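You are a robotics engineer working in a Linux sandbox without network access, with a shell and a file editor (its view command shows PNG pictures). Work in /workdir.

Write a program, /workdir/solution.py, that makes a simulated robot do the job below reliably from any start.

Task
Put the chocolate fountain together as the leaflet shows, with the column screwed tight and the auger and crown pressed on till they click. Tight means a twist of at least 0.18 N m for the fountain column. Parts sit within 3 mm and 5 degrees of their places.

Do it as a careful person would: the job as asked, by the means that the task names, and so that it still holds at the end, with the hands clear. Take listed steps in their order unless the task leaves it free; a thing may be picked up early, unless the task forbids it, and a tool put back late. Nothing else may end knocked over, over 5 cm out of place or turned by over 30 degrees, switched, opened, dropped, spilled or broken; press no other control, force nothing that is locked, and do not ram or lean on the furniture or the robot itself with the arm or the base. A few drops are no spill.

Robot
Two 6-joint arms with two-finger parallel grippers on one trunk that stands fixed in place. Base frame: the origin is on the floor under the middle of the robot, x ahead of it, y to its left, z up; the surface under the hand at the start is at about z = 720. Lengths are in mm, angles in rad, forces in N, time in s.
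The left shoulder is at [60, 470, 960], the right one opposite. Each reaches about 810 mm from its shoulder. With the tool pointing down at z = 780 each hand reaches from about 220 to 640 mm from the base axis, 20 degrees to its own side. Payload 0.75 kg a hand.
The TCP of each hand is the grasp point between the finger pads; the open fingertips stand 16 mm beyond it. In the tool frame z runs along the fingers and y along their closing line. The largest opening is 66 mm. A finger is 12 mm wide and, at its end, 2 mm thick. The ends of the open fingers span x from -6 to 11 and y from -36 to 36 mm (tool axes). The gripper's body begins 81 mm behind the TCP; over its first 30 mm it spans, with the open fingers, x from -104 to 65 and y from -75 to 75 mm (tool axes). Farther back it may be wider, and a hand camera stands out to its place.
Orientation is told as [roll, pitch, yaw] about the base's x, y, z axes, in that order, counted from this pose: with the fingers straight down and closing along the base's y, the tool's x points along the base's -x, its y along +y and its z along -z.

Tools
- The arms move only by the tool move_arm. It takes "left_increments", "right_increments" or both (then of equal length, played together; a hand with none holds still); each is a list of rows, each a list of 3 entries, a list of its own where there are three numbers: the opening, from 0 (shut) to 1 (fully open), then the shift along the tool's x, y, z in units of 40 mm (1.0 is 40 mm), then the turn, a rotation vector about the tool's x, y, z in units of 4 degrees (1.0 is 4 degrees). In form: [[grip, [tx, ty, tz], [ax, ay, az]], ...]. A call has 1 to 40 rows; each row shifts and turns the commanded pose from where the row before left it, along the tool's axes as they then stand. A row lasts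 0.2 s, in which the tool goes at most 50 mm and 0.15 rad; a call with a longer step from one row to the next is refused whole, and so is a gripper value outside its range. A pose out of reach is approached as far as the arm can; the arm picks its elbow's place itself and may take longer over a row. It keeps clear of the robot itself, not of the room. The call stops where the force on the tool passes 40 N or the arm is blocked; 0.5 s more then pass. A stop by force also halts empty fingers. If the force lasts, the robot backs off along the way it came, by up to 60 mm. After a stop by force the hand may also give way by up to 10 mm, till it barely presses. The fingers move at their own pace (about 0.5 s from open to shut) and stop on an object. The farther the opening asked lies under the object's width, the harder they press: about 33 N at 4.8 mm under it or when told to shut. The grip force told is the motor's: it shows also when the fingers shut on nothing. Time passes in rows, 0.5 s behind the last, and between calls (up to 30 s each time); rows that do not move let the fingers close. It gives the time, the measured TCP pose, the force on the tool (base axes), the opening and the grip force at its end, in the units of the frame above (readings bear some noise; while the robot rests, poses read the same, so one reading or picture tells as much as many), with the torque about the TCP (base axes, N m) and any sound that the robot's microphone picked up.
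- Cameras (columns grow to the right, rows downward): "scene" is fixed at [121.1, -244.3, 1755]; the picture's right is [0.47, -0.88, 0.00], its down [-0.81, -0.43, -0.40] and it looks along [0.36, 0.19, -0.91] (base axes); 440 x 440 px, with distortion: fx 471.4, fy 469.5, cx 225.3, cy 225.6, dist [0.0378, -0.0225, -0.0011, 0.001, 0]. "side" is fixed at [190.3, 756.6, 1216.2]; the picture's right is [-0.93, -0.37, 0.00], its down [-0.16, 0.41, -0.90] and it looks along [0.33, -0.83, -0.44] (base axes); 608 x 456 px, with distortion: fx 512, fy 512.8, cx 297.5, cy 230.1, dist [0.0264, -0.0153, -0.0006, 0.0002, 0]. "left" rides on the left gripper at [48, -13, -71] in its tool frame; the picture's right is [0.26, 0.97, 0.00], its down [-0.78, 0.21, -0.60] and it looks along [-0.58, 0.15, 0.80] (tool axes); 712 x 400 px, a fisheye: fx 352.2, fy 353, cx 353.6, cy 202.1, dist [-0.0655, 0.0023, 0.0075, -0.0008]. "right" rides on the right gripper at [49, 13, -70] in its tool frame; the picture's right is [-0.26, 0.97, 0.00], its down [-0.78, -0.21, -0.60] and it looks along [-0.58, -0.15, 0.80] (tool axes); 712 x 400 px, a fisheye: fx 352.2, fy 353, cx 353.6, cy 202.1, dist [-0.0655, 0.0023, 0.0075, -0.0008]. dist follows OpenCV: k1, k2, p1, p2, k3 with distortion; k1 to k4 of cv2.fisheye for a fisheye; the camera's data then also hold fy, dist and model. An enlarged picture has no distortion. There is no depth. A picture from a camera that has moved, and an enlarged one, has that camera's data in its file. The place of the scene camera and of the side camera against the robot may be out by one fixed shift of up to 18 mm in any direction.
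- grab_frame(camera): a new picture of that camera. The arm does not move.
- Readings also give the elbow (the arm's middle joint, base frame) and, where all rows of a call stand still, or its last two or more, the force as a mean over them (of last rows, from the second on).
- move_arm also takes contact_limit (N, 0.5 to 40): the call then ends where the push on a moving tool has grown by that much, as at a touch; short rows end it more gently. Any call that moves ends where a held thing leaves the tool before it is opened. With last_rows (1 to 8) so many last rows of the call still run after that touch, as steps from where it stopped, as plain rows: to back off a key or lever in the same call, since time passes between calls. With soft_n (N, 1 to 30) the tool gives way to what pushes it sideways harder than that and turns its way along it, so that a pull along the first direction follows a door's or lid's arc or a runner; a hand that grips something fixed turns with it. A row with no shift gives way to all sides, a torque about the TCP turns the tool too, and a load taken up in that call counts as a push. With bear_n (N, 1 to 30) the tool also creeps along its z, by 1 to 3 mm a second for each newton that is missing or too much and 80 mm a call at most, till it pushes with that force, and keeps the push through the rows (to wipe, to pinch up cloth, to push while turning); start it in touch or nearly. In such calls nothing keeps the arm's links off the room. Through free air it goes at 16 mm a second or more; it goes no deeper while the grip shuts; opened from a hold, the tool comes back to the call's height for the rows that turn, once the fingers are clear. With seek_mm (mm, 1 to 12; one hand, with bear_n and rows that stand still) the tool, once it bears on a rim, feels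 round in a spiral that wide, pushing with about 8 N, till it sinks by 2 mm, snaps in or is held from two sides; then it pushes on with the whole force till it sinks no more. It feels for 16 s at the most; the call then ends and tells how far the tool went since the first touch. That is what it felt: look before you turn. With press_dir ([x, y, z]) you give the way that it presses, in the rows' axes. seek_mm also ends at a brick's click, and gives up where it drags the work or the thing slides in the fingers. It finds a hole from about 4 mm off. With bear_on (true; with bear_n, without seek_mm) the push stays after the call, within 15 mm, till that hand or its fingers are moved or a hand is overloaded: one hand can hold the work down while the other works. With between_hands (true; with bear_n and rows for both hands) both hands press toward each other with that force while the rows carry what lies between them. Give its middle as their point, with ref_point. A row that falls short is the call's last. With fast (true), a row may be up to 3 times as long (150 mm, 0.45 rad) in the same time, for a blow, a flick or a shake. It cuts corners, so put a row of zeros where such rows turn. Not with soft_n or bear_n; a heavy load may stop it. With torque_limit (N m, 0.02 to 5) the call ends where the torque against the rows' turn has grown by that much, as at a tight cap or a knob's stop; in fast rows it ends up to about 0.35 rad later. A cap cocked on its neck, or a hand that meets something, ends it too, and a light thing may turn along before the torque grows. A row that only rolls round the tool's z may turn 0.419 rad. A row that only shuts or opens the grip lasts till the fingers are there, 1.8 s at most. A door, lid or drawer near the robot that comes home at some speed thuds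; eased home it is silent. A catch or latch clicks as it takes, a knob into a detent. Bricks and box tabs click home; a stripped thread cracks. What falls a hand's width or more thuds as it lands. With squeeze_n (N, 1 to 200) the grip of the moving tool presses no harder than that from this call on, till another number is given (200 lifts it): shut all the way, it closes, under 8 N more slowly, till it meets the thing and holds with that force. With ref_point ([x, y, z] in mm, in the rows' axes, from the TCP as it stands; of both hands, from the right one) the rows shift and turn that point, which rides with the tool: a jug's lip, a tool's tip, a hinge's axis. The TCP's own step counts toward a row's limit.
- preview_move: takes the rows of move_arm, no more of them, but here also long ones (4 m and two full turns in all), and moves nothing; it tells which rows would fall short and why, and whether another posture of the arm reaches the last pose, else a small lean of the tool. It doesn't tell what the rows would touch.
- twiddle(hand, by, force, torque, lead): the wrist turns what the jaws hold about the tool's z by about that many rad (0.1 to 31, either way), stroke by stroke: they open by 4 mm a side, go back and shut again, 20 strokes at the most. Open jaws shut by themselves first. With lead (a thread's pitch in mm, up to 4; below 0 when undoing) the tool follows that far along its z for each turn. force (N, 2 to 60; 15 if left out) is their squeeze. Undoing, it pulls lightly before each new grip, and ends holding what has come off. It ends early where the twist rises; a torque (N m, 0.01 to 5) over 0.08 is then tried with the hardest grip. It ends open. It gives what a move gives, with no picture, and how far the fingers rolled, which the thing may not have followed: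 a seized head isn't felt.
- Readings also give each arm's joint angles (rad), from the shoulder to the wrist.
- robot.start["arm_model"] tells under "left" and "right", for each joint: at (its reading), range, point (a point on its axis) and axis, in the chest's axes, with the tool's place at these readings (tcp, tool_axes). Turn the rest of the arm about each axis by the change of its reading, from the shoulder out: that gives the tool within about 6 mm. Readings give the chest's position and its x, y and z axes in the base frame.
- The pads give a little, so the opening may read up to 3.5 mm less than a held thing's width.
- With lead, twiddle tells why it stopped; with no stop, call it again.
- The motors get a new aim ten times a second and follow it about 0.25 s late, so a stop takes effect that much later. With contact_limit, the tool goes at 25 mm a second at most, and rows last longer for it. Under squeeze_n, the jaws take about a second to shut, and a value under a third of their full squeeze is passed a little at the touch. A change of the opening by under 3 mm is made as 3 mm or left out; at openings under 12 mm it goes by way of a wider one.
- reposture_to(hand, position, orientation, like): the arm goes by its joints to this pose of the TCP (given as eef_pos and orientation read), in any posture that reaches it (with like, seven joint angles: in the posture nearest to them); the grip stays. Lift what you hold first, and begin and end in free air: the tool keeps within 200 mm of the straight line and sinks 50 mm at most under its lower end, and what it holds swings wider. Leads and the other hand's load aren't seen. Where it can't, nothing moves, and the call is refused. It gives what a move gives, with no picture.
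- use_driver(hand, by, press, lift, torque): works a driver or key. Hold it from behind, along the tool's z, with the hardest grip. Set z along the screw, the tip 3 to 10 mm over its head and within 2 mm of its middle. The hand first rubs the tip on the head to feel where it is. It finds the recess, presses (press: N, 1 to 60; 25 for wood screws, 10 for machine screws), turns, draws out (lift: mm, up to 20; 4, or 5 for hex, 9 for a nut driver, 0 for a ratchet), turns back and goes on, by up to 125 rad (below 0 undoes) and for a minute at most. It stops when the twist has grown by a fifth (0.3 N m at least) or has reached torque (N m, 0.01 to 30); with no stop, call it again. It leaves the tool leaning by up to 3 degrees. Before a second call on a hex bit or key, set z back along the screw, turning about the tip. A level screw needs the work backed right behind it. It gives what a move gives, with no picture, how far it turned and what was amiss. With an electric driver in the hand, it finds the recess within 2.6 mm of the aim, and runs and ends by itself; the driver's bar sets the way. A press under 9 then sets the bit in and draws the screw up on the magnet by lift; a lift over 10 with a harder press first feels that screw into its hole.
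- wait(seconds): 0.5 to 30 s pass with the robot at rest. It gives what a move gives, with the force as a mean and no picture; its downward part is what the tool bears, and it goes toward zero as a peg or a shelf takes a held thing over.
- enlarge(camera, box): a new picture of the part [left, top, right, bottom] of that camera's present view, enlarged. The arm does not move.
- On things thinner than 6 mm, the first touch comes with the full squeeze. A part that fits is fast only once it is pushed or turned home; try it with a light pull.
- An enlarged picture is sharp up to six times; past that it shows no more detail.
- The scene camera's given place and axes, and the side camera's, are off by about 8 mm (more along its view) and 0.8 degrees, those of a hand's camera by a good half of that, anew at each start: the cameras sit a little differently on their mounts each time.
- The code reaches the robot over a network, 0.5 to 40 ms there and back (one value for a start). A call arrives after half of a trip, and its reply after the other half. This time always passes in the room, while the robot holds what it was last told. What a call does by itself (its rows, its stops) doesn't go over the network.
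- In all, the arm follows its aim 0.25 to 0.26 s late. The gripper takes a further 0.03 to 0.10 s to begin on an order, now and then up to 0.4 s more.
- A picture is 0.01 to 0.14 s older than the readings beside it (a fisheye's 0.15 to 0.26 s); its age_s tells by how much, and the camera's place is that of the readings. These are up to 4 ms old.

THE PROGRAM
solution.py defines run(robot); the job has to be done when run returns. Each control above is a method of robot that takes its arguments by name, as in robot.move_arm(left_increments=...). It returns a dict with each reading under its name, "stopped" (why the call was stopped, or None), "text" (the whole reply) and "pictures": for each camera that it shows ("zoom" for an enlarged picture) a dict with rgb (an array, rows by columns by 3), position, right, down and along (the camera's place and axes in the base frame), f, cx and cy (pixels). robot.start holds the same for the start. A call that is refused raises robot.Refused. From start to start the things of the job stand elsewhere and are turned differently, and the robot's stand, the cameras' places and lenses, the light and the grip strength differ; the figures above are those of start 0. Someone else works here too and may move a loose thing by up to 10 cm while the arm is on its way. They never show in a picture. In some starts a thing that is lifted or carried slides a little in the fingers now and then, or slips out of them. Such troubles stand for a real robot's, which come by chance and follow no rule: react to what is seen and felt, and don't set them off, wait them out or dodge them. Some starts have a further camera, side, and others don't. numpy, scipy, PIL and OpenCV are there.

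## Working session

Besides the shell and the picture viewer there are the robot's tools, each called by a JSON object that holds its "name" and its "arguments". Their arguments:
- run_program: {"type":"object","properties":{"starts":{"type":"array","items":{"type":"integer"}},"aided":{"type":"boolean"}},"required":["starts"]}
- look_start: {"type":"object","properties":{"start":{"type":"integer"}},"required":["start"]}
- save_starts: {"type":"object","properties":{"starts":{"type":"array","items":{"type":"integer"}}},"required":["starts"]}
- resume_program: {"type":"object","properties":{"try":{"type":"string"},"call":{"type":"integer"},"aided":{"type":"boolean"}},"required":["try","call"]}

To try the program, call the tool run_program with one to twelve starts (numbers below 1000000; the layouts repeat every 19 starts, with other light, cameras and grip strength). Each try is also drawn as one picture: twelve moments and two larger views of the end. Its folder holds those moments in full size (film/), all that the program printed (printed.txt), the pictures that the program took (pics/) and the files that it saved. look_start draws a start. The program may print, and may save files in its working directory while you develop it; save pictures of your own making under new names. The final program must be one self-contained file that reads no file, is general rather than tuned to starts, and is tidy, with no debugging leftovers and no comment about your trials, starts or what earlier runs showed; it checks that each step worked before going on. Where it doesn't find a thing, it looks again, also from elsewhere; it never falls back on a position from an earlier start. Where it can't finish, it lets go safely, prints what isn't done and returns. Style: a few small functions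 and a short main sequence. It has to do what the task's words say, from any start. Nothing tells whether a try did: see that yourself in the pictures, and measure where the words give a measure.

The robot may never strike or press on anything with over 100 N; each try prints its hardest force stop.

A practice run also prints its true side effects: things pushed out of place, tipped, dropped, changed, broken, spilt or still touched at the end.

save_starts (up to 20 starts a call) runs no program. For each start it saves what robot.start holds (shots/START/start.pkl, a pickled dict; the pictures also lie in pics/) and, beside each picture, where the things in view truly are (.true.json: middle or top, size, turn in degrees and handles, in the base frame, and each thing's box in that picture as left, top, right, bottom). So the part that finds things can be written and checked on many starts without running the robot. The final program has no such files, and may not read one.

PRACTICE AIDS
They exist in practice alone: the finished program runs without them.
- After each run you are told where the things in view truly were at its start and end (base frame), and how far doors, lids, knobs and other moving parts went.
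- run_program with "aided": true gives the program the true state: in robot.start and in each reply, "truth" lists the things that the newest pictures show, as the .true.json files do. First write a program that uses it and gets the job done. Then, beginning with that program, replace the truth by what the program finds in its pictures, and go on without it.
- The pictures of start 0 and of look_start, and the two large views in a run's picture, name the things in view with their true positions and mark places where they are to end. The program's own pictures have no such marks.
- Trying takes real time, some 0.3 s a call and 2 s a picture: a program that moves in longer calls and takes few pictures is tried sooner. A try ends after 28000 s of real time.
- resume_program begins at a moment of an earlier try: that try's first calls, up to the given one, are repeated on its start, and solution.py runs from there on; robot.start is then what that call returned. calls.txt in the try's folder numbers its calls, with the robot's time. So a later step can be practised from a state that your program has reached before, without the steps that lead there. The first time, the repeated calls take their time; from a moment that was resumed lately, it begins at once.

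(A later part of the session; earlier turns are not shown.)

```bash
cd /workdir && cat src/p4_bench.py src/p5_plan.py
```

```text
# ---------------------------------------------------------------- the table and what is on it

# The height of each part's place over the underside of the base.
SEATS = {'base': 0, 'basin': 60, 'auger': 76, 'column': 63.6,
         'large tier': 97.6, 'middle tier': 125.6, 'small tier': 151.6, 'crown': 187.2}
THREAD, THREAD_PITCH = 6.0, 3.0
LANDMARKS = ('base', 'basin', 'large tier', 'middle tier', 'small tier')
# The ways a part can rest on the table, as the lean of its axis in degrees.
RESTING = {'auger': [0, 90], 'column': [96.1, 0]}


def resting(name, degrees):
    """The pose of a part that rests on the table with its middle over the origin."""
    shape, angle = SHAPES[name], degrees * DEG
    lowest = (shape.corners @ [-np.sin(angle), np.cos(angle)]).min()
    return shift(-np.sin(angle) * shape.height / 2, 0, TABLE - lowest) @ turn(y=angle)


def grid(xs, ys):
    return np.stack(np.meshgrid(xs, ys, indexing='ij'), -1)


def surface(shape):
    """Points all over a part, about 6 mm apart."""
    rings = np.vstack([np.linspace(a, b, 1 + int(norm(b - a) / 6), endpoint=False)
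                       for a, b in zip(shape.corners, np.roll(shape.corners, -1, 0))])
    return np.vstack([circle(r, z, around(1 + int(r))) for r, z in rings])


def wide_picture(observer, x=0, y=0, half=9):
    """A picture of a square part of an observer's view, given by the slopes of its rays."""
    return observer.picture(apply(observer.camera, np.array([[x - half, y - half, 1], [x + half, y + half, 1]])))


class Bench:
    """What is known of the table: the parts' poses, the free room and the clutter.
    Like an arm it is an observer, with a camera (the scene's) and pictures."""
    CELLS = grid(np.arange(180., 900, 5), np.arange(-800., 800, 5))

    def __init__(self, robot):
        self.robot, self.arms = robot, [Arm(robot, 'right'), Arm(robot, 'left')]
        self.camera, self.levelled = camera_pose(robot.start['pictures']['scene']), False
        self.poses, self.built, self.lost = {}, ['base'], []
        self.thread = THREAD          # how far the column has yet to be screwed down
        self.bare, self.clutter = None, cKDTree([[0, 0, 0]])

    def picture(self, points):
        """A picture of these points; the arms are left out."""
        picture = Picture(self.robot, 'scene', self.camera, points)
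        for arm in self.arms:
            for limb in arm.limbs():
                picture.cover(apply(picture.view, limb))
        return picture

    @property
    def fountain(self):
        """The part by which the fountain, as far as it is built, is known."""
        return 'basin' if 'basin' in self.built or norm(self.off_seat('basin')) < 25 else 'base'

    def guesses(self, picture, name):
        """Likely poses of a part in a wide picture: the best few for each way that it can rest."""
        shape, steps = SHAPES[name], np.arange(0, 100, 2.5)
        patch, ring = shift(*grid(steps, steps).reshape(-1, 2).T), circle(shape.radius + 50, TABLE, around(12))
        tone = cv2.blur(picture.tones[shape.skin[-1][0]], (15, 15))
        taken = self.obstacles(*self.lost, *self.built * (name == self.fountain), 'peg')
        raised = shift(z=SEATS[name] if name == self.fountain else 0)
        if name in self.poses and [name] == list(SEATS)[len(self.built):][:1]:
            yield self.seat(name)
        if name == 'auger':
            yield from (peg @ shift(z=Peg.TOP) for peg in self.guesses(picture, 'peg'))
        for degrees in RESTING.get(name, [0]):
            headings = turn(z=around(48)[:48 if degrees % 180 else 12 if name == 'peg' else 1])
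            rests, found = raised @ headings @ resting(name, degrees), []
            for corner in shift(*self.CELLS[::20, ::20].reshape(-1, 2).T):
                spots = (corner @ patch)[::3 if len(rests) > 1 else 1]
                middles = (spots @ rests[0] @ np.r_[shape.skin[len(shape.skin) // 2][1].mean(0), 1])[:, :3]
                around_it = picture.project(apply(picture.view @ spots, ring))
                spots = spots[(sample(tone, picture.project(apply(picture.view, middles))[None])[0] > .2)
                              & (sample(picture.tones['dark'], around_it).mean(1) < .45)
                              & (sample(picture.tones['table'], around_it).mean(1) > .3 * (len(rests) > 1) - .01)
                              & (taken.query(middles, distance_upper_bound=30)[0] > 25)]
                for rest in rests if len(spots) else ():
                    scores = picture.scores(shape, picture.view @ spots @ rest)
                    found.append((scores.max(), spots[scores.argmax()] @ rest))
            for _ in range(3):
                score, best = max(found, key=lambda item: item[0], default=(0, None))
                if score > .08:
                    yield best
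                    found = [item for item in found if norm(shape.middle(item[1]) - shape.middle(best)) > 25
                             or item[1][:3, 2] @ best[:3, 2] < -.8]

    def confirm(self, observer, name, guess):
        """Look closely at a guess; note the pose of the part, or of the whole fountain, if it is there."""
        shape, group = SHAPES[name], {name: guess}
        if name == 'basin' and name in self.built:
            group = {part: shift(*(guess - self.seat(name))[:3, 3]) @ self.seat(part) for part in self.built}
        picture, middle = observer.picture(cage(shape, guess, 22)), shape.middle(guess)
        depth = unit(self.camera[:3, 3] - middle) * (15 if not self.levelled else 1 if observer is self else 5)
        doubts = [4, 4, .01, 1e-4, 1e-4, 1e-4] if len(group) > 1 else [4, 4, 2, .03, .03, .1]
        change, match = fit_parts(picture, [(SHAPES[part], pose) for part, pose in group.items()], middle,
                                  np.vstack([np.diag(doubts), np.r_[depth, 0, 0, 0]]),
                                  self.parts(set(self.poses) - {*group, *self.lost, 'peg', 'auger'}))
        if match < .62 or observer is self and picture.likeness(shape, (picture.view @ change @ guess)[None]) < .6:
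            return False
        self.poses.update({part: change @ pose for part, pose in group.items()})
        if name == 'auger' and lean(guess) < .2 and abs(guess[2, 3] - TABLE - Peg.TOP) < 7:
            self.poses['peg'] = change @ guess @ shift(z=-Peg.TOP)
        return True

    def find(self, observer, picture):
        """Look for the lost parts in an observer's wide picture."""
        for name in list(self.lost):
            if any(self.confirm(observer, name, guess) for guess in self.guesses(picture, name)):
                self.lost.remove(name)

    def survey(self):
        """See with the scene camera where the fountain and the parts on the table are now."""
        placed = (self.fountain, *self.built, *(arm.load for arm in self.arms))
        names = [self.fountain] + [name for name in (*LANDMARKS, 'crown', 'column', 'auger') if name not in placed]
        self.lost = [name for name in names if not (name in self.poses and self.confirm(self, name, self.poses[name]))]
        overview = wide_picture(self)
        self.find(self, overview)
        for x, y in grid([0, -.25, .25], [0, -.25, .25]).reshape(-1, 2):
            if self.lost:
                self.find(self, wide_picture(self, x, y, .22))
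        if not self.levelled and len(set(LANDMARKS) & set(self.poses)) >= 3:
            self.level()
        self.map_clutter(overview)

    def level(self):
        """Correct the scene camera's pose so that the upright parts stand on a level table."""
        rows, wanted = [], []
        for pose in (self.poses[name] for name in LANDMARKS if name in self.poses):
            x, y, z = pose[:3, 3]
            rows += [[1, y, 500 - x], [0, 0, 300], [0, -300, 0]]
            wanted += [TABLE - z, -300 * pose[0, 2], -300 * pose[1, 2]]
        rise, about_x, about_y = np.linalg.lstsq(np.array(rows), np.array(wanted), rcond=None)[0]
        change = nudged(np.eye(4), [0, 0, rise, about_x, about_y, 0], [500, 0, TABLE])
        self.camera, self.levelled = change @ self.camera, True
        self.poses = {name: self.bedded(name, change @ pose, self.camera) for name, pose in self.poses.items()}

    @staticmethod
    def bedded(name, pose, camera):
        """The nearest resting pose that looks the same from the camera."""
        shape, eye = SHAPES[name], camera[:3, 3]
        rests = [shift(z=TABLE + Peg.TOP)] * (name == 'auger')
        rests += [resting(name, degrees) for degrees in RESTING.get(name, [0])]
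        rest, ray = min(rests, key=lambda rest: abs(lean(rest) - lean(pose))), shape.middle(pose) - eye
        spot = eye + ray * (shape.middle(rest)[2] - eye[2]) / ray[2]
        x, y = (pose @ inv(rest))[:2, 0]
        return shift(*spot[:2]) @ turn(z=np.arctan2(y, x)) @ rest

    def map_clutter(self, overview):
        """Tell bare table from the floor and from other things, which count as 100 mm high."""
        def disc(mm):
            return cv2.getStructuringElement(cv2.MORPH_ELLIPSE, (mm // 5 * 2 + 1,) * 2)

        rgb, bare, view = np.float32(overview.rgb), overview.tones['table'], inv(self.camera)
        light = np.median(rgb[bare > 0, 0])
        for name in self.poses:
            overview.cover(apply(view, self.cloud([name])))
        pixels = overview.project(apply(view, vector(*np.moveaxis(self.CELLS, -1, 0), TABLE)))
        red, _, blue = np.moveaxis(sample(rgb, pixels), -1, 0)
        other = sample(overview.open * (1 - bare), pixels) > .5
        floor = cv2.dilate(cv2.erode(np.uint8(other & (red < .45 * light)), disc(15)), disc(25)) > 0
        marks = other & ~floor & ((red < .75 * light) | (blue > 1.15 * red))
        clutter = cv2.morphologyEx(np.uint8(other & ~floor) & cv2.dilate(np.uint8(marks), disc(25)),
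                                   cv2.MORPH_OPEN, disc(5)) > 0
        self.bare = 5 * cv2.distanceTransform(np.uint8(~floor & ~clutter & (red > 0)), cv2.DIST_L2, 5)
        spots = self.CELLS[::2, ::2][clutter[::2, ::2]]
        self.clutter = cKDTree(np.vstack([vector(*spots.T, TABLE + z) for z in range(20, 101, 20)] + [[0, 0, 0]]))

    def seat(self, name):
        """The upright pose in which a part belongs; the column's is on its thread."""
        return shift(*self.poses['base'][:3, 3]) @ shift(z=SEATS[name] + self.thread * (name == 'column'))

    def stand(self, place):
        """Note that the fountain stands at this place, with each built part on its seat."""
        self.poses['base'] = shift(*place)
        self.poses.update({name: self.seat(name) for name in self.built})

    def build_in(self, name):
        self.built.append(name)
        self.stand([*self.poses['base'][:2, 3], TABLE])

    def off_seat(self, name):
        """How far a part's middle is from where it belongs."""
        if name not in self.poses or 'base' not in self.poses:
            return np.full(3, np.inf)
        return SHAPES[name].middle(self.poses[name]) - SHAPES[name].middle(self.seat(name))

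    def sits(self, name):
        """Whether a part is down on its seat, and level."""
        off = self.off_seat(name)
        return norm(off[:2]) < 4 and off[2] < 2.5 and lean(self.poses[name]) < 4 * DEG

    def rise(self, name, pose):
        """How far a part has to rise from this pose to be well clear of what is in or around it."""
        part, others = apply(pose, surface(SHAPES[name])), self.obstacles(name).data
        near = cKDTree(part[:, :2]).query(others[:, :2], distance_upper_bound=12)[0] < 12
        return max(others[near, 2].max(initial=0) - part[:, 2].min(), 5) + 25

    def parts(self, names):
        return [(SHAPES[name], self.poses[name]) for name in names]

    def cloud(self, names):
        return np.vstack([apply(self.poses[name], surface(SHAPES[name])) for name in names] or [[0, 0, 0]])

    def obstacles(self, *but):
        return cKDTree(self.cloud([name for name in self.poses if name not in but]))


def clearance(tree, centres, radii, floor=-np.inf):
    """For each posture, the least room (up to about 60 mm) between its balls and the points or floor."""
    distance = np.minimum(tree.query(centres, distance_upper_bound=100)[0], 100)
    return (np.minimum(distance, centres[..., 2] - floor) - radii).min(-1)


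def route(bench, arm, goal, margin=20):
    """Postures that lead to the goal over whatever is in the way, as low as that allows."""
    tree, best = bench.obstacles(arm.load), (-np.inf, None)
    ends = arm.tool(np.array([arm.aim, goal]))
    for level in np.arange(ends[:, 2, 3].min(), 1150, 30):
        high = arm.solve(shift(z=np.clip(level - ends[:, 2, 3], 0, None)) @ ends)
        folded = np.clip(.45 - high[:, 2:3], 0, None) * [0, -.5, 1, 0, -.5, 0]
        stops = [arm.aim, *np.clip(high + folded, [-3, -3, 0, -3, .22, -2.9], [3, 3, 3, 3, 2.15, 2.9]), goal]
        path = np.array([arm.aim] + [q for a, b in zip(stops, stops[1:]) for q in between(a, b, 15)])
        bulk, tools = arm.bulk(path, arm.opening), arm.tool(path)
        room = np.minimum(clearance(tree, *bulk, TABLE), arm.trunk_room(*bulk) + margin)
        if arm.load:
            points = apply(tools @ arm.held, surface(SHAPES[arm.load])[::5])
            room = np.minimum(room, clearance(tree, points, 0, TABLE))
        away = norm(tools[:, None, :3, 3] - ends[:, :3, 3], axis=2)
        spare = (room - np.minimum(margin, (room[[0, -1]] - 2 + .2 * away).min(1))).min()
        cluttered = clearance(bench.clutter, *bulk)
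        spare = min(spare, cluttered.min() - min(0, cluttered[0] - 10, cluttered[-1] - 10))
        if spare >= 0:
            return stops[1:]
        best = max(best, (spare, stops[1:]), key=lambda option: option[0])
    if best[0] < -margin:
        raise Mishap(f'no free way for the {arm.name} arm')
    return best[1]


def travel(bench, arm, goal):
    arm.trim = arm.trim / 2
    arm.follow(route(bench, arm, goal), 25 if arm.load else 38)


# ---------------------------------------------------------------- calibration

def viewpoints(bench, arm):
    """Safe postures from which the hand camera sees several parts, each unlike those before it."""
    q = np.random.default_rng(0).uniform([-1.3, -.3, .8, -.7, .5, -1.6], [1.3, .9, 2.3, .7, 1.7, 1.6], (30000, 6))
    tools = arm.tool(q)
    middles = np.array([SHAPES[name].middle(bench.poses[name]) for name in LANDMARKS if name in bench.poses])
    x, y, z = np.moveaxis(apply(inv(tools @ arm.eye()), middles), -1, 0)
    seen = ((z < 480) & (abs(x) < .75 * z) & (abs(y) < .6 * z) & ((y < -.3 * z) | (abs(x) < .3 * z))).sum(1)
    safe = (abs(tools[:, 2, 3] - 950) < 90) & (tools[:, 0, 3] > 250) & (lean(tools) > 2.3) & (seen > 0)
    q, seen = q[safe], seen[safe]
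    bulk = arm.bulk(q, FULL_OPENING)
    seen *= np.minimum(clearance(bench.obstacles(), *bulk), clearance(bench.clutter, *bulk)) > 50
    seen *= bulk[0][..., 0].max(1) < middles[:, 0].max() + 100
    if np.count_nonzero(seen) < 60:
        raise Mishap(f'the {arm.name} hand has no view of the parts')
    q = q[seen >= min(np.sort(seen)[-60], 3)]
    chosen = [q[norm(q - q.mean(0), axis=1).argmin()]]
    while len(chosen) < 12:
        unlike = norm((q[:, None] - chosen) * [2, 2, 1, 1.5, 1.5, .7], axis=2).min(1)
        chosen.append(q[unlike.argmax()])
    return chosen


def learn(arm, picture, scene):
    """Improve the arm's model from one picture; scene(error) gives what should be in it."""
    count = len(arm.error)
    noise = np.diag(np.square([.4, .4, .4, .002, .002, .002]))
    x, spread, match = fit(picture, lambda x: [(shape, twist(x[..., count:]) @ pose) for shape, pose in scene(x)],
                           np.r_[arm.error, np.zeros(6)], block_diag(arm.doubt, noise))
    if match > .55:
        arm.error, arm.doubt = x[:count], spread[:count, :count]
    return match > .55


def calibrate(bench, arm):
    """Find the hand camera's place from the fingers, and the arm's errors from views of the parts."""
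    parts = [(SHAPES[name], bench.poses[name]) for name in LANDMARKS if name in bench.poses]
    mounted, views = False, 0
    for q in viewpoints(bench, arm):
        travel(bench, arm, q)
        picture = wide_picture(arm, half=.75)
        if not mounted:
            picture.open[:] = 1
            mounted = learn(arm, picture, lambda x: [(Fingers(arm.opening), inv(arm.eye(x)))])
            arm.cover_fingers(picture)
        if mounted:
            views += learn(arm, picture, lambda x: [(shape, inv(arm.tool(arm.q, x) @ arm.eye(x)) @ pose)
                                                    for shape, pose in parts])
        if views == 6:
            arm.calibrated = True
            return
    arm.error, arm.doubt = 0 * ARM_DOUBT, np.diag(ARM_DOUBT ** 2)
    raise Mishap(f'the {arm.name} arm could not be calibrated')
# ---------------------------------------------------------------- grasps and plans

STAND_OFF = 55.0
SPINS = turn(z=around(60))
RELAY_COST = 1.2
Leg = namedtuple('Leg', 'cost arm grasp width start end')


def pinches(height, depth, width, tilts, radius=0, flare=0, cost=0):
    """Grasps as (tool pose in the part's frame, width, cost). The pads' point at that depth meets
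    the part at that height and radius, with the tool tilted about its closing line."""
    return [(shift(0, radius, height) @ turn(x=-flare * DEG) @ turn(y=tilt * DEG) @ TOOL_DOWN @ shift(-3, 0, -depth),
             width, cost + ((abs(tilt) - tilts[0]) / 60) ** 2) for tilt in sorted({*tilts, *np.negative(tilts)})]


TILTS = (0, 15, 25, 33, 40, 46, 52)
GRASPS = {
    'basin': pinches(22, 3, 3, TILTS, 75.7, 25.5) + pinches(22, 3, 3, TILTS, -75.7, -25.5),
    'auger': pinches(88, 0, 21, (0, 15, 30, 45)) + pinches(80, 10, 21, (45, 60, 75), cost=.7),
    'column': (pinches(120, 3, 30, (0, 20, 40)) + pinches(117, 6, 30, (60, 75, 90, 105), cost=.8)
               + pinches(91, 6, 36, (50, 40, 60, 70, 80, 90), cost=.3) + pinches(64, 6, 42, (50, 40, 60), cost=.2)
               + pinches(30, 9, 48, (96, 66, 81, 111, 126, 141), cost=.3)),
    'large tier': pinches(26, 11, 51, TILTS),
    'middle tier': pinches(26, 11, 45, TILTS),
    'small tier': pinches(26, 11, 39, TILTS),
    'crown': pinches(20, 7, 50.8, TILTS),
}
TWISTS = pinches(93, 6, 36, (0, 20, 30, 40, 50, 60, 70))


def gape(width):
    """How far the fingers open to take or leave a thing of this width."""
    return np.clip(width + 14, 22, FULL_OPENING)


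def shortfall(room, wanted):
    """A cost that grows from 0 to 2 as the room shrinks from what is wanted to next to none."""
    return np.where(room > 2, 2 * np.clip(1 - room / wanted, 0, 1) ** 2, np.inf)


def hold_costs(bench, arm, name, pose, choices, rise):
    """The cost of taking a part from this pose, or leaving it there, for each spin about its axis and
    each choice of grasp. The part rises straight up; the open hand backs off along itself."""
    grasps, widths, costs = map(np.array, zip(*choices))
    tools = (pose @ SPINS)[:, None] @ grasps
    q = arm.solve(np.stack([tools, tools @ shift(z=-STAND_OFF), shift(z=rise) @ tools]))
    cost = strain(q).max(0) + costs / 2
    cost[np.ptp(q, axis=0).max(-1) > 1.2] = np.inf
    able = np.isfinite(cost)
    if able.any():
        gapes = gape(widths[able.nonzero()[1]])
        centres, radii = arm.bulk(q[:2, able], np.array([gapes, 0 * gapes + FULL_OPENING]))
        itself = cKDTree(apply(pose, surface(SHAPES[name])))
        cost[able] += (shortfall(clearance(bench.obstacles(name), centres, radii).min(0), 20)
                       + shortfall(clearance(itself, centres[0][:, radii > 16], radii[radii > 16]), 12)
                       + shortfall((centres[0, :, :, 2] - radii).min(1) - TABLE, 10)
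                       + shortfall(arm.trunk_room(centres, radii).min(0), 15)
                       + np.clip(.5 - clearance(bench.clutter, centres, radii).min(0) / 25, 0, None) ** 2)
    return cost


def station(bench, name, pose):
    """A pose of a part, with the hold costs there for each arm, spin and grasp."""
    rise = bench.rise(name, pose)
    return pose, np.array([hold_costs(bench, arm, name, pose, GRASPS[name], rise) for arm in bench.arms])


def best_leg(bench, name, start, end):
    """The cheapest way to carry a part from one station to another in one grasp."""
    costs = start[1].min(1) + end[1].min(1)
    a, k = np.unravel_index(costs.argmin(), costs.shape)
    return Leg(costs[a, k], bench.arms[a], *GRASPS[name][k][:2],
               *(pose @ SPINS[holds[a, :, k].argmin()] for pose, holds in (start, end)))


def stopovers(bench, name):
    """Poses on the bare table, well apart, in which a part could be set down, each with a cost."""
    shape, spots = SHAPES[name], bench.CELLS[::2, ::2].reshape(-1, 2)
    room = np.minimum(cKDTree(bench.obstacles(name).data[:, :2]).query(spots)[0], bench.bare[::2, ::2].ravel())
    for degrees in RESTING.get(name, [0]):
        spare = room - (max(shape.height / 2, shape.radius) + 10 if degrees % 180 else shape.radius)
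        costs = shortfall(spare - 6, 50) + (spots[:, 0] / 700) ** 4
        headings = turn(z=around(8 if degrees % 180 else 1))
        for _ in range(64 // len(headings)):
            best = costs.argmin()
            if np.isfinite(costs[best]):
                yield from ((pose, costs[best]) for pose in shift(*spots[best]) @ headings @ resting(name, degrees))
                costs[norm(spots - spots[best], axis=1) < (90 if degrees % 180 else 40)] = np.inf


def relay(bench, later, name, limit):
    """The first leg of the cheapest way to a part's seat by way of the table, where it can be taken anew
    or by the other hand, or None. The second leg is taken when the bench is as later shows it."""
    here, there, best = station(bench, name, bench.poses[name]), station(later, name, later.seat(name)), None
    for pose, cost in stopovers(bench, name):
        if RELAY_COST + cost + here[1].min() + there[1].min() < limit:
            stop = station(bench, name, pose)
            first = best_leg(bench, name, here, stop)
            second = best_leg(later, name, stop if later is bench else station(later, name, pose), there)
            total = RELAY_COST + cost + first.cost + second.cost
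            if total < limit:
                best, limit = first._replace(cost=total), total
    return best


def plan(bench, name):
    """The next leg of a part's way, and whether it ends on the seat."""
    direct = best_leg(bench, name, station(bench, name, bench.poses[name]), station(bench, name, bench.seat(name)))
    leg = relay(bench, bench, name, direct.cost)
    return leg or direct, not leg


def foreseen(bench, name):
    """The bench as it will be when it is this part's turn."""
    later = copy(bench)
    later.poses = {**bench.poses, **{part: bench.seat(part) for part in list(SEATS)[:list(SEATS).index(name)]}}
    return later


def parking(bench, arm):
    """The pose on the table in which the held part is best put down."""
    choices = [(inv(arm.held), arm.opening, 0)]
    options = [(cost + hold_costs(bench, arm, arm.load, pose, choices, 30)[:, 0], pose)
               for pose, cost in stopovers(bench, arm.load)]
    costs, pose = min(options, key=lambda option: option[0].min(), default=(np.full(1, np.inf), None))
    if not np.isfinite(costs.min()):
        raise Mishap(f'there is nowhere to put the {arm.load} down')
    return pose @ SPINS[costs.argmin()]


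def best_stroke(bench):
    """A leg that turns the column clockwise where it stands, as far as is easy, and the angle of that turn."""
    pose, options = bench.seat('column'), []
    costs = np.array([hold_costs(bench, arm, 'column', pose, TWISTS, 5) for arm in bench.arms])
    for count in (30, 24, 18, 14, 10, 7, 4):
        worst = np.max([np.roll(costs, i, 1) for i in range(count + 1)], 0) + 12 / count
        options.append((worst.min(), count, *np.unravel_index(worst.argmin(), worst.shape)))
    cost, count, a, i, k = min(options)
    return (Leg(cost, bench.arms[a], *TWISTS[k][:2], pose @ SPINS[i], pose @ SPINS[i - count]),
            2 * np.pi * count / len(SPINS))
```

```bash
cd /workdir && cat src/p6_handle.py src/p7_main.py; cat src/dbg.py src/dbg2.py
```

```text
# ---------------------------------------------------------------- handling

# The heights over its seat at which each part comes to an edge that it has to pass.
EDGES = {'basin': [16], 'auger': [14], 'column': [114], 'large tier': [84, 28], 'middle tier': [56, 26],
         'small tier': [30], 'crown': [8.5]}
CLICKING = ('auger', 'crown')
TIGHT = .28          # N m over the torque of free turning


def spun_like(pose, other):
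    """The pose, turned about its own axis to face as the other does."""
    x, y = (inv(pose) @ other)[:2, 0]
    return pose @ turn(z=np.arctan2(y, x))


def see_load(bench, arm):
    """Measure how the part lies in the hand; it may have slid or swung between the pads."""
    tool, shape = arm.tool(), SHAPES[arm.load]
    picture, axes = arm.picture(cage(shape, arm.load_pose, 20)), block_diag(tool[:3, :3].T, tool[:3, :3].T)
    fits = [fit_parts(picture, [(shape, arm.load_pose)], tool[:3, 3],
                      np.diag([slid, 1.5, slid, .05, slid / 30, .05]) @ axes, bench.parts(bench.built))
            for slid in (2, 6, 14)]
    change, match = fits[np.argmax([match - .04 * rank for rank, (_, match) in enumerate(fits)])]
    if match < .55:
        raise Mishap(f'the {arm.load} is not seen in the hand')
    arm.held = inv(tool) @ spun_like(change @ arm.load_pose, arm.load_pose)


def see_fountain(bench, observer, name, pose):
    """Look past the named part, which has this pose. Measure where the fountain stands: by all of it,
    then more finely by its core, on which the other parts sit loosely. Tells whether it is seen."""
    core = ['column'] if 'column' in bench.built else [part for part in bench.built if part != 'basin']
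    picture = observer.picture(np.vstack([cage(*part, 10) for part in bench.parts(bench.built)]))
    for names, doubts in ((bench.built, [3, 3, 1]), (core, [.7, .7, .3])):
        place = bench.poses['base'][:3, 3]
        top = place + [0, 0, SEATS[core[-1]] + SHAPES[core[-1]].height]
        bench.stand(place)
        change, match = fit_parts(picture, bench.parts(names), top, np.diag(doubts + [.002] * 3),
                                  [(SHAPES[name], pose), *bench.parts(set(bench.built) - set(names))])
        if match < .55:
            return names is core
        bench.stand(place + apply(change, top)[0] - top)
    return True


def reach_for(bench, name, leg):
    """Look at the part from close by and put the open fingers around it."""
    arm = leg.arm
    if not np.isfinite(leg.cost):
        raise Mishap(f'no grasp suits the {name}')
    travel(bench, arm, arm.solve(leg.start @ leg.grasp @ shift(z=-STAND_OFF)))
    if not bench.confirm(arm, name, leg.start):
        raise Mishap(f'the {name} is not where it was')
    arm.set_opening(gape(leg.width))
    arm.close_in(spun_like(bench.poses[name], leg.start) @ leg.grasp)


def grip(arm, width):
    arm.set_opening(0)
    if not .7 * width - 1 < arm.opening < width + 7:
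        raise Mishap('the fingers missed their hold')


def take(bench, name, leg):
    """Grasp the part, lift it and see how it lies in the hand."""
    arm = leg.arm
    reach_for(bench, name, leg)
    grip(arm, leg.width)
    arm.load, arm.held = name, inv(arm.tool()) @ spun_like(bench.poses[name], leg.start)
    lift(bench, arm)
    see_load(bench, arm)


def lift(bench, arm):
    arm.glide(shift(z=bench.rise(arm.load, arm.load_pose)) @ arm.tool(arm.aim), 6)


def carry(bench, arm, pose):
    """Bring the held part over this pose."""
    travel(bench, arm, arm.solve(shift(z=bench.rise(arm.load, pose)) @ pose @ inv(arm.held)))


def hover(bench, arm, pose, height):
    """Hold the part this high over a pose, a little outward of it, and see that it has not slid."""
    place = shift(*2 * arm.outward(pose[:3, 3]) + [0, 0, height]) @ pose
    for _ in range(3):
        wanted = place @ inv(arm.held)
        arm.glide(wanted, 6)
        see_load(bench, arm)
        if norm(untwist(inv(place) @ wanted @ arm.held) * [1, 1, 1, 90, 90, 0]) < 3:
            return
        arm.glide(shift(z=12) @ place @ inv(arm.held), 6)
    raise Mishap(f'the {arm.load} keeps sliding in the hand')


def let_go(bench, arm):
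    """Open the hand and back it off."""
    if arm.load:
        bench.poses[arm.load] = bench.seat(arm.load) if arm.load in bench.built else arm.load_pose
    arm.load = None
    arm.set_opening(gape(arm.opening))
    arm.take_stock()
    arm.glide(arm.tool() @ shift(z=-STAND_OFF), 8)
    arm.set_opening(FULL_OPENING)


def set_down(bench, arm, pose):
    """Put the held part on the table."""
    carry(bench, arm, pose)
    with suppress(Mishap):
        see_load(bench, arm)
    arm.glide(shift(z=14) @ pose @ inv(arm.held), 6)
    if all(arm.sink(pose[:3, 3] - [0, 0, 1], 3) > 8 for _ in range(2)):
        raise Mishap(f'the {arm.load} does not come down on the table')
    let_go(bench, arm)


def pass_edge(bench, arm, seat, edge):
    """Ease the held part over an edge; where it catches, lift it and aim anew, and then a little
    to each side. Gives the seat."""
    for aside in [0, 0, *circle(1.3, 0, around(4))]:
        hover(bench, arm, seat, edge + 18)
        if not any(see_fountain(bench, observer, arm.load, arm.load_pose) for observer in (arm, bench)):
            raise Mishap('the fountain is not where it was')
        aimed, seat = seat, spun_like(bench.seat(arm.load), seat)
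        if norm((seat - aimed)[:2, 3]) < 3:
            arm.sink(seat[:3, 3] + aside + [0, 0, edge - 4], 0)
            see_load(bench, arm)
            off = (arm.load_pose - seat)[:3, 3] - aside
            if off[2] < edge - 2 and norm(off[:2]) < 2.5 and lean(arm.load_pose) < 3 * DEG:
                return seat
        arm.glide(shift(z=seat[2, 3] + edge + 30 - arm.load_pose[2, 3]) @ arm.tool(), 6)
    raise Mishap(f'the {arm.load} does not go on')


def lower(bench, arm, seat):
    """Lower the held part over its edges, and whatever else it catches on, to its seat."""
    edges = EDGES[arm.load]
    for _ in range(5):
        for edge in edges:
            seat = pass_edge(bench, arm, seat, edge)
        depth = 12 if arm.load in CLICKING else 0
        edges = [arm.sink(seat[:3, 3] - [0, 0, depth], 1) - depth]
        if edges[0] < 7 or arm.clicked:
            return


def press(arm):
    """Press the held part down, harder and harder, till it clicks."""
    for force in (12, 18, 23, 27, 30, 33, 36):
        if not arm.clicked:
            arm.bear(force, arm.held[:3, 3])
    arm.bear(0, arm.held[:3, 3])


def fit_on(bench, arm, seat):
    """Put the held part onto the fountain. It counts as built in once it clicks or is seen to sit."""
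    name, arm.clicked = arm.load, False
    carry(bench, arm, seat)
    try:
        lower(bench, arm, seat)
        if name in CLICKING:
            press(arm)
    finally:
        if name in CLICKING and arm.clicked:
            bench.build_in(name)
    let_go(bench, arm)
    if name not in CLICKING and bench.confirm(arm, name, bench.seat(name)) and bench.sits(name):
        bench.build_in(name)


def stroke(bench, leg, span, torques):
    """Grip the column and turn it clockwise, bearing down so that the base stays put, and by small steps
    once its seat is near. Adds to the list of torques felt, and tells whether they show it to be tight."""
    arm, pose, turned, tight = leg.arm, spun_like(bench.seat('column'), leg.start), 0, False
    arm.take_stock()
    arm.glide(pose @ leg.grasp, 4)
    grip(arm, leg.width)
    arm.bear(8)
    while turned < span and not tight:
        free = (bench.thread - 1) * 2 * np.pi / THREAD_PITCH - turned
        step = min(np.clip(free, 2.5 * DEG, 24 * DEG), span - turned)
        angles = turned + np.linspace(0, step, 2 + int(step / (6.1 * DEG)))[1:]
        arm.follow(arm.solve(shift(z=-angles * THREAD_PITCH / 2 / np.pi) @ pose @ turn(z=-angles) @ leg.grasp), 38)
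        torques.append(arm.resistance)
        rise = torques[-2:] - np.median(torques)
        tight = turned > 0 and rise.mean() > TIGHT and rise[-1] > TIGHT
        turned += step
    arm.bear(0)
    arm.set_opening(leg.width + 24)
    arm.follow(arm.solve(pose @ turn(z=np.linspace(-turned, 0, 2 + int(turned / .11))) @ leg.grasp), 38)
    return tight
# ---------------------------------------------------------------- the job

def look_for(bench, *names):
    """Survey the table with both arms out of the way. If the fountain or one of these parts
    is not found, look for it through the hand cameras too."""
    bench.survey()
    wanted = {bench.fountain, *names}
    for arm in bench.arms:
        for q in viewpoints(bench, arm) if arm.calibrated and wanted & set(bench.lost) else ():
            if wanted & set(bench.lost):
                travel(bench, arm, q)
                bench.find(arm, wide_picture(arm, half=.75))
        retire(bench, arm)
    if wanted & set(bench.lost):
        raise Mishap('not found: ' + ', '.join(bench.lost))


def prepare(bench):
    """Find the parts and calibrate both arms."""
    look_for(bench)
    if not bench.levelled:
        raise Mishap('too few parts are in view')
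    for arm in bench.arms:
        if not arm.calibrated:
            calibrate(bench, arm)
            retire(bench, arm)


def make_room(bench, name):
    """Move a part now if the growing fountain would keep the hands from it."""
    later = foreseen(bench, name)
    leg = name not in bench.lost and relay(bench, later, name, plan(later, name)[0].cost - 1.5)
    if leg:
        take(bench, name, leg)
        set_down(bench, leg.arm, leg.end)
        retire(bench, leg.arm)
        look_for(bench, name)


def put_on(bench, name):
    """Bring a part to its seat, by way of the table if no one grasp suits both ends."""
    for _ in range(4):
        if name not in bench.built:
            look_for(bench, name)
            if name not in CLICKING and bench.sits(name):
                bench.build_in(name)
        if name in bench.built:
            return
        leg, last = plan(bench, name)
        take(bench, name, leg)
        (fit_on if last else set_down)(bench, leg.arm, leg.end)
        retire(bench, leg.arm)
    raise Mishap(f'the {name} has not got to its seat')


def see_column(bench, arm):
    """See where the column stands, and how far above its seat."""
    if not bench.confirm(arm, 'column', bench.seat('column')):
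        raise Mishap('the column is not where it was')
    bench.thread = max(bench.poses['column'][2, 3] - TABLE - SEATS['column'], 0)
    bench.stand([*(bench.poses['column'] @ shift(z=100))[:2, 3], TABLE])


def screw_tight(bench, torques):
    """Screw the column down, stroke by stroke, till two strokes running find it tight."""
    look_for(bench)
    leg, span = best_stroke(bench)
    reach_for(bench, 'column', leg)
    found_tight = 0
    for _ in range(3 + int(7 * np.pi / span)):
        see_column(bench, leg.arm)
        if found_tight >= 2 and bench.thread < 1.5:
            bench.thread = 0
            return
        found_tight = found_tight + 1 if stroke(bench, leg, span, torques) else 0
    raise Mishap('the column does not get tight on its seat')


def retire(bench, arm):
    if norm(arm.aim - arm.rest) > .2:
        travel(bench, arm, arm.rest)


def clear_hands(bench):
    """Put down what is still held, unless it already rests on the fountain, and take both arms away."""
    for arm in bench.arms:
        if (arm.load and arm.load not in bench.built and arm.opening > 1
                and norm((arm.load_pose - bench.seat(arm.load))[:3, 3]) > 9):
            lift(bench, arm)
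            carry(bench, arm, shift(z=120) @ parking(bench, arm))
            bench.survey()
            set_down(bench, arm, parking(bench, arm))
        if arm.grip < 1:
            let_go(bench, arm)
        retire(bench, arm)


def attempt(bench, step, *arguments):
    """Do a step with clear hands, again if it goes wrong. Tells whether it got done."""
    for _ in range(7):
        try:
            clear_hands(bench)
            step(bench, *arguments)
            return True
        except Mishap as mishap:
            print(f'{step.__name__}: {mishap}')
    return False


def run(robot):
    bench = Bench(robot)
    steps = {name: (put_on, name) for name in ('basin', 'auger', 'column')}
    steps['screwing the column tight'] = (screw_tight, [])
    steps.update({name: (put_on, name) for name in ('large tier', 'middle tier', 'small tier', 'crown')})
    undone = list(steps)
    if attempt(bench, prepare):
        for name in EDGES:
            attempt(bench, make_room, name)
        while undone and attempt(bench, *steps[undone[0]]):
            undone.pop(0)
    if not attempt(bench, look_for):
        undone.append('the last look at the fountain')
    print('Not done: ' + ', '.join(undone) if undone else 'The fountain is assembled.')
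# ---- dev hooks
import pickle, time, os, sys
np.set_printoptions(precision=2,suppress=True,linewidth=200)
NAMES={'fountain base':'base','fountain basin':'basin','large fountain tier':'large tier','middle fountain tier':'middle tier','small fountain tier':'small tier','fountain auger':'auger','fountain column':'column','fountain crown':'crown'}
class D: n=0; calls=0; t=0; truth={}; t0=time.time(); log=None; save=True
def log(*a):
    if D.log is None: D.log=open('log.txt','w') if D.save else sys.stdout
    print('[%d %.0fs]'%(D.calls,D.t),*a,file=D.log,flush=True)
def overlay(pic,things,others=()):
    im=(pic.rgb*(.7+.3*pic.open[...,None])).astype(np.uint8); im[...,2][pic.open<.5]+=50
    for (s,T),e in zip(things,outlines(things,others)):
        for u in pic.project(apply(T,e[0])): cv2.circle(im,tuple(np.round(np.clip(u,-9,9999)*16).astype(int)),20,(0,90,255),-1,cv2.LINE_AA,4)
    return im
_fit=fit
def fit(picture,scene,mean,cov,others=()):
    x,S,m=_fit(picture,scene,mean,cov,others); D.n+=1
    nm='+'.join(next((k for k,v in SHAPES.items() if v is s),'fingers').split()[0] for s,_ in scene(x))
    if D.save: cv2.imwrite('f%03d.jpg'%D.n,overlay(picture,scene(x),others)[:,:,::-1],[1,80])
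    else: D.last=overlay(picture,scene(x),others)
    log('  fit',D.n,nm,'m=%.2f'%m,'z=%.1f'%np.sqrt((x-mean)@inv(cov)@(x-mean)),*(((x[:6]*[1,1,1,57.3,57.3,57.3]).round(1),'+-',(np.sqrt(np.diag(S))[:6]*[1,1,1,57.3,57.3,57.3])[:5].round(1)) if len(x)<20 else ()))
    return x,S,m
class Spy:
    def __init__(s,robot):
        s.r=robot; s.start=robot.start; s.Refused=robot.Refused; s.note(robot.start)
    def note(s,r):
        D.t=r.get('t',D.t)
        for t in r.get('truth',[]):
            if t['name'] in NAMES: D.truth[NAMES[t['name']]]=t
        ex={k:v for k,v in r.items() if not k.startswith(('left_','right_','chest','left joints','right joints','stops so')) and k not in('t','text','pictures','truth','arm_model') and v}
        if ex: log('  >>',ex)
    def __getattr__(s,n):
        def f(**k):
            D.calls+=1; r=getattr(s.r,n)(**k); s.note(r); return r
        return f
def true(name):
    t=D.truth.get(name); return t and (t['centre'],t['tilt'],t['yaw'])
_fit_parts=fit_parts
def fit_parts(picture,parts,pivot,doubts,others=()):
    nm=lambda L:[(next(k for k,v in SHAPES.items() if v is s),T) for s,T in L]
    r=_fit_parts(picture,parts,pivot,doubts,others)
    if D.save: pickle.dump(dict(jpg=cv2.imencode('.jpg',picture.rgb,[1,95])[1],open=cv2.imencode('.png',np.uint8(picture.open))[1],f=picture.focal,c=picture.centre,camera=picture.camera,parts=nm(parts),pivot=pivot,doubts=doubts,others=nm(others),r=r),open('f%03d.pkl'%D.n,'wb'))
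    return r
import zlib,base64
def checkpoint(bench):
    st0=bench.robot.start; A=[{k:v for k,v in a.__dict__.items() if k not in('robot','reading')} for a in bench.arms]
    B={k:v for k,v in bench.__dict__.items() if k not in('robot','arms','clutter','bare')}
    lens={n:{**p,'rgb':p['rgb']*0} for n,p in st0['pictures'].items()}
    rd=bench.robot.wait(seconds=.5); rd={k:v for k,v in rd.items() if k!='pictures'}
    open('ck%d.txt'%D.calls,'wb').write(base64.b64encode(zlib.compress(pickle.dumps((A,B,bench.clutter.data,np.uint8(np.clip(bench.bare,0,255)),lens,rd,D.calls,D.n))))); log('CHECKPOINT',bench.built[-1])
def restore(robot,blob):
    A,B,cl,bare,lens,rd,D.calls,D.n=pickle.loads(zlib.decompress(base64.b64decode(blob)))
    robot.start={**rd,'pictures':lens}; b=Bench.__new__(Bench); b.__dict__.update(B,robot=robot,clutter=cKDTree(cl),bare=np.float32(bare),arms=[])
    for d in A: a=Arm.__new__(Arm); a.__dict__.update(d,robot=robot,reading=rd); b.arms.append(a)
    return b
def wrap(name,after=None,before=None,cls=None):
    f=getattr(cls,name) if cls else globals()[name]
    def g(*a,**k):
        if before: before(*a)
        try: r=f(*a,**k)
        except Mishap as e:
            if not hasattr(e,'told'): e.told=1; log('MISHAP',name,str(e)[:110])
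            raise
        if after: after(r,*a)
        return r
    g.__name__=name
    if cls: setattr(cls,name,g)
    else: globals()[name]=g
def rel(n):
    try: return np.subtract(true(n)[0],[*true('base')[0][:2],720+SEATS[n]+SHAPES[n].height/2]).round(),true(n)[1]
    except Exception: return ()
D.goal=None
def _tr(a,*_):
    if D.goal is not None:
        o=a.outward(D.goal); off=a.load_pose[:3,3]-D.goal; log('   sink',np.r_[off@o,off@np.cross([0,0,1],o),off[2],(a.read_pose()-a.command)[2,3]].round(1),a.reading[a.name+'_ft_force'][2])
wrap('nudge',before=_tr,cls=Arm)
def _sk(r,a,g,s): _tr(a); D.goal=None; log('sunk',a.load,(a.load_pose[:3,3]-g).round(1))
wrap('sink',_sk,lambda a,g,s:setattr(D,'goal',g),Arm)
wrap('bear',lambda r,a,f,*_:a.load and log('bear',f,a.reading[a.name+'_ft_force'],a.load_pose[2,3].round(1),a.clicked),cls=Arm)
wrap('survey',lambda r,b:log('survey lost',b.lost),cls=Bench)
wrap('plan',lambda r,b,n:log('PLAN',n,r[0].arm.name,round(r[0].cost,2),r[1],'tilt',round(180-lean(r[0].grasp)/DEG),'w',r[0].width))
wrap('take',lambda r,b,n,l:log('held',n,(untwist(l.grasp@l.arm.held)*[1,1,1,57.3,57.3,57.3]).round(1),l.arm.opening,l.arm.reading[l.arm.name+'_grip_force']))
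def _sl(r,b,a):
    x=untwist(inv(D.h)@a.held)*[1,1,1,57.3,57.3,0]
    if norm(x)>4: log('SLID',a.load,x.round(1))
wrap('see_load',_sl,lambda b,a:setattr(D,'h',a.held))
wrap('hover',lambda r,b,a,p,h:log('hover',a.load,h,*rel(a.load)))
wrap('pass_edge',lambda r,b,a,p,h:log('passed',a.load,round(h),*rel(a.load),'est',(a.load_pose-r)[:3,3].round(1)))
wrap('fit_on',lambda r,b,a,s:log('FITTED',D.nm,D.nm in b.built,b.off_seat(D.nm).round(1),round(lean(b.poses[D.nm])/DEG,1),*rel(D.nm)),lambda b,a,s:setattr(D,'nm',a.load))
wrap('best_stroke',lambda r,b:log('SCREW',r[0].arm.name,round(r[0].cost,2),'tilt',round(180-lean(r[0].grasp)/DEG),round(r[1]/DEG)))
wrap('stroke',lambda r,b,l,s,T:log('stroke',r,*np.int32(np.array(T[D.k:][-14:])*100),'n',len(T)-D.k,'sd%.2f'%np.std(T[D.k:]),'o',D.o),lambda b,l,s,T:setattr(D,'k',len(T)))
wrap('grip',lambda r,a,w:setattr(D,'o',a.opening))
wrap('see_column',lambda r,b,a:log('left',round(b.thread,1),true('column') and (true('column')[0][2],(true('column')[2]-true('base')[2])%360,true('base'))))
for n_ in ('put_on','screw_tight'): wrap(n_,before=lambda b,*_:checkpoint(b))
for n_ in ('clear_hands','prepare','make_room','look_for','calibrate','set_down','reach_for','carry'): wrap(n_)
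_run=run
_att=attempt
def attempt(b,step,*a): return D.t<2200 and _att(b,step,*a)
def run(robot):
    robot=Spy(robot)
    if 'BLOB' in globals():
        b=restore(robot,BLOB); globals().update(Bench=lambda r:b,prepare=lambda b:0,make_room=lambda b,n:0)
        if 'large tier' in b.built or globals().get('SCREWED'): globals().update(screw_tight=lambda b,t:0)
    _run(robot); log('END',*[(n.split()[0],*rel(n)) for n in EDGES])
```

```bash
cd /workdir && cat ed.py t_stats.py fo.py sm lg sh.py; ls runs | tail -12; for d in runs/024_*; do grep -H "fit [0-9]* column m=0.[3-6]" $d/log.txt | sed 's/runs.024_//; s/.log.txt//' | cut -c1-140; done | head -50
```

```text
F={k:f'/workdir/src/{v}.py' for k,v in dict(g='p1_geometry',v='p2_vision',a='p3_arm',b='p4_bench',p='p5_plan',h='p6_handle',m='p7_main',d='dbg').items()}
def sub(f,a,b):
    f=F.get(f,f); s=open(f).read(); assert s.count(a)==1,(f,a,s.count(a)); open(f,'w').write(s.replace(a,b))
def span(f,a,z,b):
    f=F.get(f,f); s=open(f).read(); assert s.count(a)==1,(f,a,s.count(a)); i=s.index(a); j=s.index(z,i+1) if z else len(s); open(f,'w').write(s[:i]+b+s[j:])
import pickle,glob,sys,numpy as np,collections
S=collections.defaultdict(list)
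for fn in sorted(sum((glob.glob(f'runs/{r}_start*/f*.pkl') for r in sys.argv[1:]),[])):
    d=pickle.load(open(fn,'rb')); n=d['parts'][0][0] if len(d['parts'])==1 else 'stack'
    k='scene' if d['camera'][2,3]>1500 else 'hand' if len(d['doubts'])==7 or n in('stack','base') else 'load'
    if k=='load' and np.linalg.norm(d['doubts'][0])>3: continue
    S[k,n].append((d['r'][1],fn[5:8]+'/'+fn.split('start')[1][:-4]))
for k,v in sorted(S.items()):
    v=sorted(v); m=np.array([a for a,_ in v]); print(*k,len(m),'med %.2f'%np.median(m),' '.join('%.0f'%(100*a) for a in m[(m>.4)&(m<.76)][:22]))
# offline refit of saved fits
for f in ('p1_geometry','p2_vision','dbg'): exec(open(f'/workdir/src/{f}.py').read())
import glob
D.save=False
def load(fn):
    d=pickle.load(open(fn,'rb')); p=Picture.__new__(Picture); p.load(dict(rgb=cv2.imdecode(d['jpg'],1),f=d['f'],cx=d['c'][0],cy=d['c'][1]))
    p.camera=d['camera']; p.view=inv(p.camera); p.open=np.float32(cv2.imdecode(d['open'],0)); S=lambda L:[(SHAPES[n],T) for n,T in L]
    return p,S(d['parts']),d['pivot'],d['doubts'],S(d['others'])
def sheet(ims,size=400,cols=4):
    ims=[cv2.resize(i,(size,size),interpolation=cv2.INTER_AREA) for i in ims]
    while len(ims)%cols: ims.append(ims[0]*0)
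    cv2.imwrite('/workdir/tmp/a.png',np.vstack([np.hstack(ims[j:j+cols]) for j in range(0,len(ims),cols)])[:,:,::-1])
#!/bin/bash
# sm RUN starts... : events summary
r=$1; shift
for s in "$@"; do echo == $s; ./lg ${r}_start$s . 9000 | grep -E "MISHAP|>>|FITTED.*False|lost \[.+\]|END|sunk.* ([89]|[1-9][0-9]+)\.[0-9]*\]" | grep -v -E "snap|sunk (auger|crown).* (9|1[0-5])\.[0-9]*\]" | sed -E "s/array//g; s/[(']//g; s/\.([],])/\1/g" | cut -c1-200 | head -${N:-14}; done
#!/bin/bash
# lg RUN pattern [n]: compact log from the first line matching pattern
sed -n "/$2/,\$p" runs/$1*/log.txt | sed -E 's/ +/ /g; s/\.0([],)])/\1/g; s/\[ /[/g; s/ \]/]/g; s/, /,/g; s/ \+- \[[^]]*\]//' | head -${3:-200}
import sys,glob,cv2,numpy as np
# usage: sh.py run_dir size cols n1 n2 ... | a-b
d=glob.glob('/workdir/runs/'+sys.argv[1]+'*')[0] if not sys.argv[1].startswith('/') else sys.argv[1]; size=int(sys.argv[2]); cols=int(sys.argv[3]); ims=[]
for a in sys.argv[4:]:
    ns=range(int(a.split('-')[0]),int(a.split('-')[1])+1) if '-' in a else [int(a)]
    for n in ns:
        im=cv2.imread(f'{d}/f{n:03d}.jpg')
        if im is None: continue
        im=cv2.resize(im,(size,size),interpolation=cv2.INTER_AREA); cv2.putText(im,str(n),(4,18),0,.6,(0,0,255),2); ims.append(im)
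while len(ims)%cols: ims.append(ims[0]*0)
cv2.imwrite('/workdir/tmp/a.png',np.vstack([np.hstack(ims[j:j+cols]) for j in range(0,len(ims),cols)]))
022_start43
022_start44
022_start45
023_start41
024_start40
024_start41
024_start42
024_start43
024_start45
024_start46
024_start47
024_start49
start40:[175 276s]   fit 72 column m=0.56 z=2.9 [ 33.8  20.1   1.9 -11.2  17.9  -0.6] +- [0.5 0.4 0.2 2.4 1.5]
start40:[180 289s]   fit 75 column m=0.63 z=3.0 [  1.4  -0.9 -36.5  10.8  11.3  -0.3] +- [0.3 0.3 0.9 0.4 0.3]
start40:[463 613s]   fit 120 column m=0.65 z=0.6 [-0.2 -0.3 -0.1  0.   0.  -0. ] +- [0.2 0.2 0.2 0.1 0.1]
start40:[556 709s]   fit 145 column m=0.40 z=0.2 [-0.1 -0.  -0.  -0.   0.   0. ] +- [0.5 0.4 0.2 0.1 0.1]
start41:[10 11s]   fit 7 column m=0.68 z=1.6 [-6.2  5.3 14.3 -0.  -0.  -1.3] +- [0.5 1.6 2.8 1.1 1.4]
start41:[659 856s]   fit 185 column m=0.50 z=0.3 [-0.2  0.  -0.   0.   0.  -0. ] +- [0.2 0.1 0.3 0.1 0.1]
start42:[198 308s]   fit 76 column m=0.62 z=5.4 [-20.    2.8  -0.5  -1.5   2.7  -1.2] +- [0.4 0.1 1.7 1.5 0.9]
start42:[582 794s]   fit 141 column m=0.64 z=0.0 [ 0. -0. -0.  0. -0.  0.] +- [0.2 0.2 0.3 0.1 0.1]
start42:[711 946s]   fit 184 column m=0.46 z=0.1 [ 0.  -0.1  0.  -0.  -0.   0. ] +- [0.6 0.5 0.2 0.1 0.1]
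start42:[912 1182s]   fit 254 column m=0.59 z=0.7 [-0.4 -0.2 -0.   0.  -0.  -0. ] +- [0.3 0.1 0.2 0.1 0.1]
start43:[307 380s]   fit 130 column m=0.66 z=2.3 [-2.3  0.4 -4.1  2.3  0.1  3.4] +- [0.1 0.1 0.3 0.6 2.8]
start43:[481 582s]   fit 154 column m=0.69 z=0.3 [-0.1 -0.2 -0.9 -0.3  0.1  0. ] +- [0.1 0.1 0.1 0.2 0.1]
start43:[494 601s]   fit 155 column m=0.69 z=0.2 [ 0.2 -0.2 -0.9 -0.1  0.1  0. ] +- [0.1 0.1 0.1 0.2 0.1]
start43:[584 705s]   fit 180 column m=0.58 z=0.7 [ 0.1 -0.4  0.1 -0.  -0.   0. ] +- [0.3 0.2 0.2 0.1 0.1]
start43:[701 842s]   fit 217 column m=0.36 z=0.3 [-0.1 -0.2 -0.  -0.   0.   0. ] +- [0.3 0.3 0.3 0.1 0.1]
start45:[524 702s]   fit 127 column m=0.62 z=0.2 [ 0.1  0.   0.   0.  -0.   0. ] +- [0.2 0.3 0.3 0.1 0.1]
start45:[741 952s]   fit 191 column m=0.50 z=0.2 [-0.1  0.1 -0.   0.   0.   0. ] +- [0.2 0.2 0.3 0.1 0.1]
start46:[443 587s]   fit 110 column m=0.36 z=0.3 [-0.1 -0.2  0.  -0.   0.   0. ] +- [0.4 0.4 0.3 0.1 0.1]
start46:[463 604s]   fit 118 column m=0.56 z=0.5 [-0.3 -0.1  0.   0.   0.   0. ] +- [0.3 0.1 0.2 0.1 0.1]
start46:[542 689s]   fit 143 column m=0.68 z=0.2 [-0.1 -0.1 -0.  -0.   0.  -0. ] +- [0.2 0.4 0.2 0.1 0.1]
start46:[597 755s]   fit 159 column m=0.66 z=0.6 [ 0.4  0.1 -0.   0.  -0.   0. ] +- [0.2 0.2 0.3 0.1 0.1]
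start46:[655 828s]   fit 174 column m=0.67 z=0.7 [-0.4 -0.1 -0.1 -0.  -0.  -0. ] +- [0.2 0.2 0.2 0.1 0.1]
start47:[565 748s]   fit 131 column m=0.44 z=0.7 [-0.4 -0.2 -0.  -0.   0.  -0. ] +- [0.4 0.4 0.3 0.1 0.1]
start47:[581 761s]   fit 140 column m=0.57 z=0.6 [-0.3 -0.2 -0.   0.  -0.  -0. ] +- [0.2 0.2 0.3 0.1 0.1]
start47:[693 872s]   fit 173 column m=0.40 z=0.2 [ 0.1 -0.   0.   0.  -0.  -0. ] +- [0.6 0.5 0.2 0.1 0.1]
start47:[756 946s]   fit 189 column m=0.68 z=0.8 [-0.1  0.5 -0.1  0.  -0.  -0. ] +- [0.2 0.2 0.3 0.1 0.1]
start49:[216 322s]   fit 85 column m=0.66 z=0.9 [ 2.9 -1.8 -3.6  0.1 -0.2 -0.4] +- [0.2 0.1 0.2 1.5 0.9]
start49:[496 664s]   fit 125 column m=0.42 z=0.2 [ 0.  -0.2  0.  -0.  -0.   0. ] +- [0.3 0.4 0.3 0.1 0.1]
start49:[516 681s]   fit 133 column m=0.69 z=0.8 [-0.2 -0.5  0.1 -0.   0.  -0. ] +- [0.3 0.2 0.2 0.1 0.1]
start49:[595 767s]   fit 158 column m=0.36 z=0.7 [-0.2 -0.4 -0.1 -0.   0.  -0. ] +- [0.4 0.3 0.3 0.1 0.1]
start49:[652 837s]   fit 174 column m=0.44 z=1.0 [ 0.4  0.6 -0.   0.  -0.  -0. ] +- [0.2 0.2 0.3 0.1 0.1]
```

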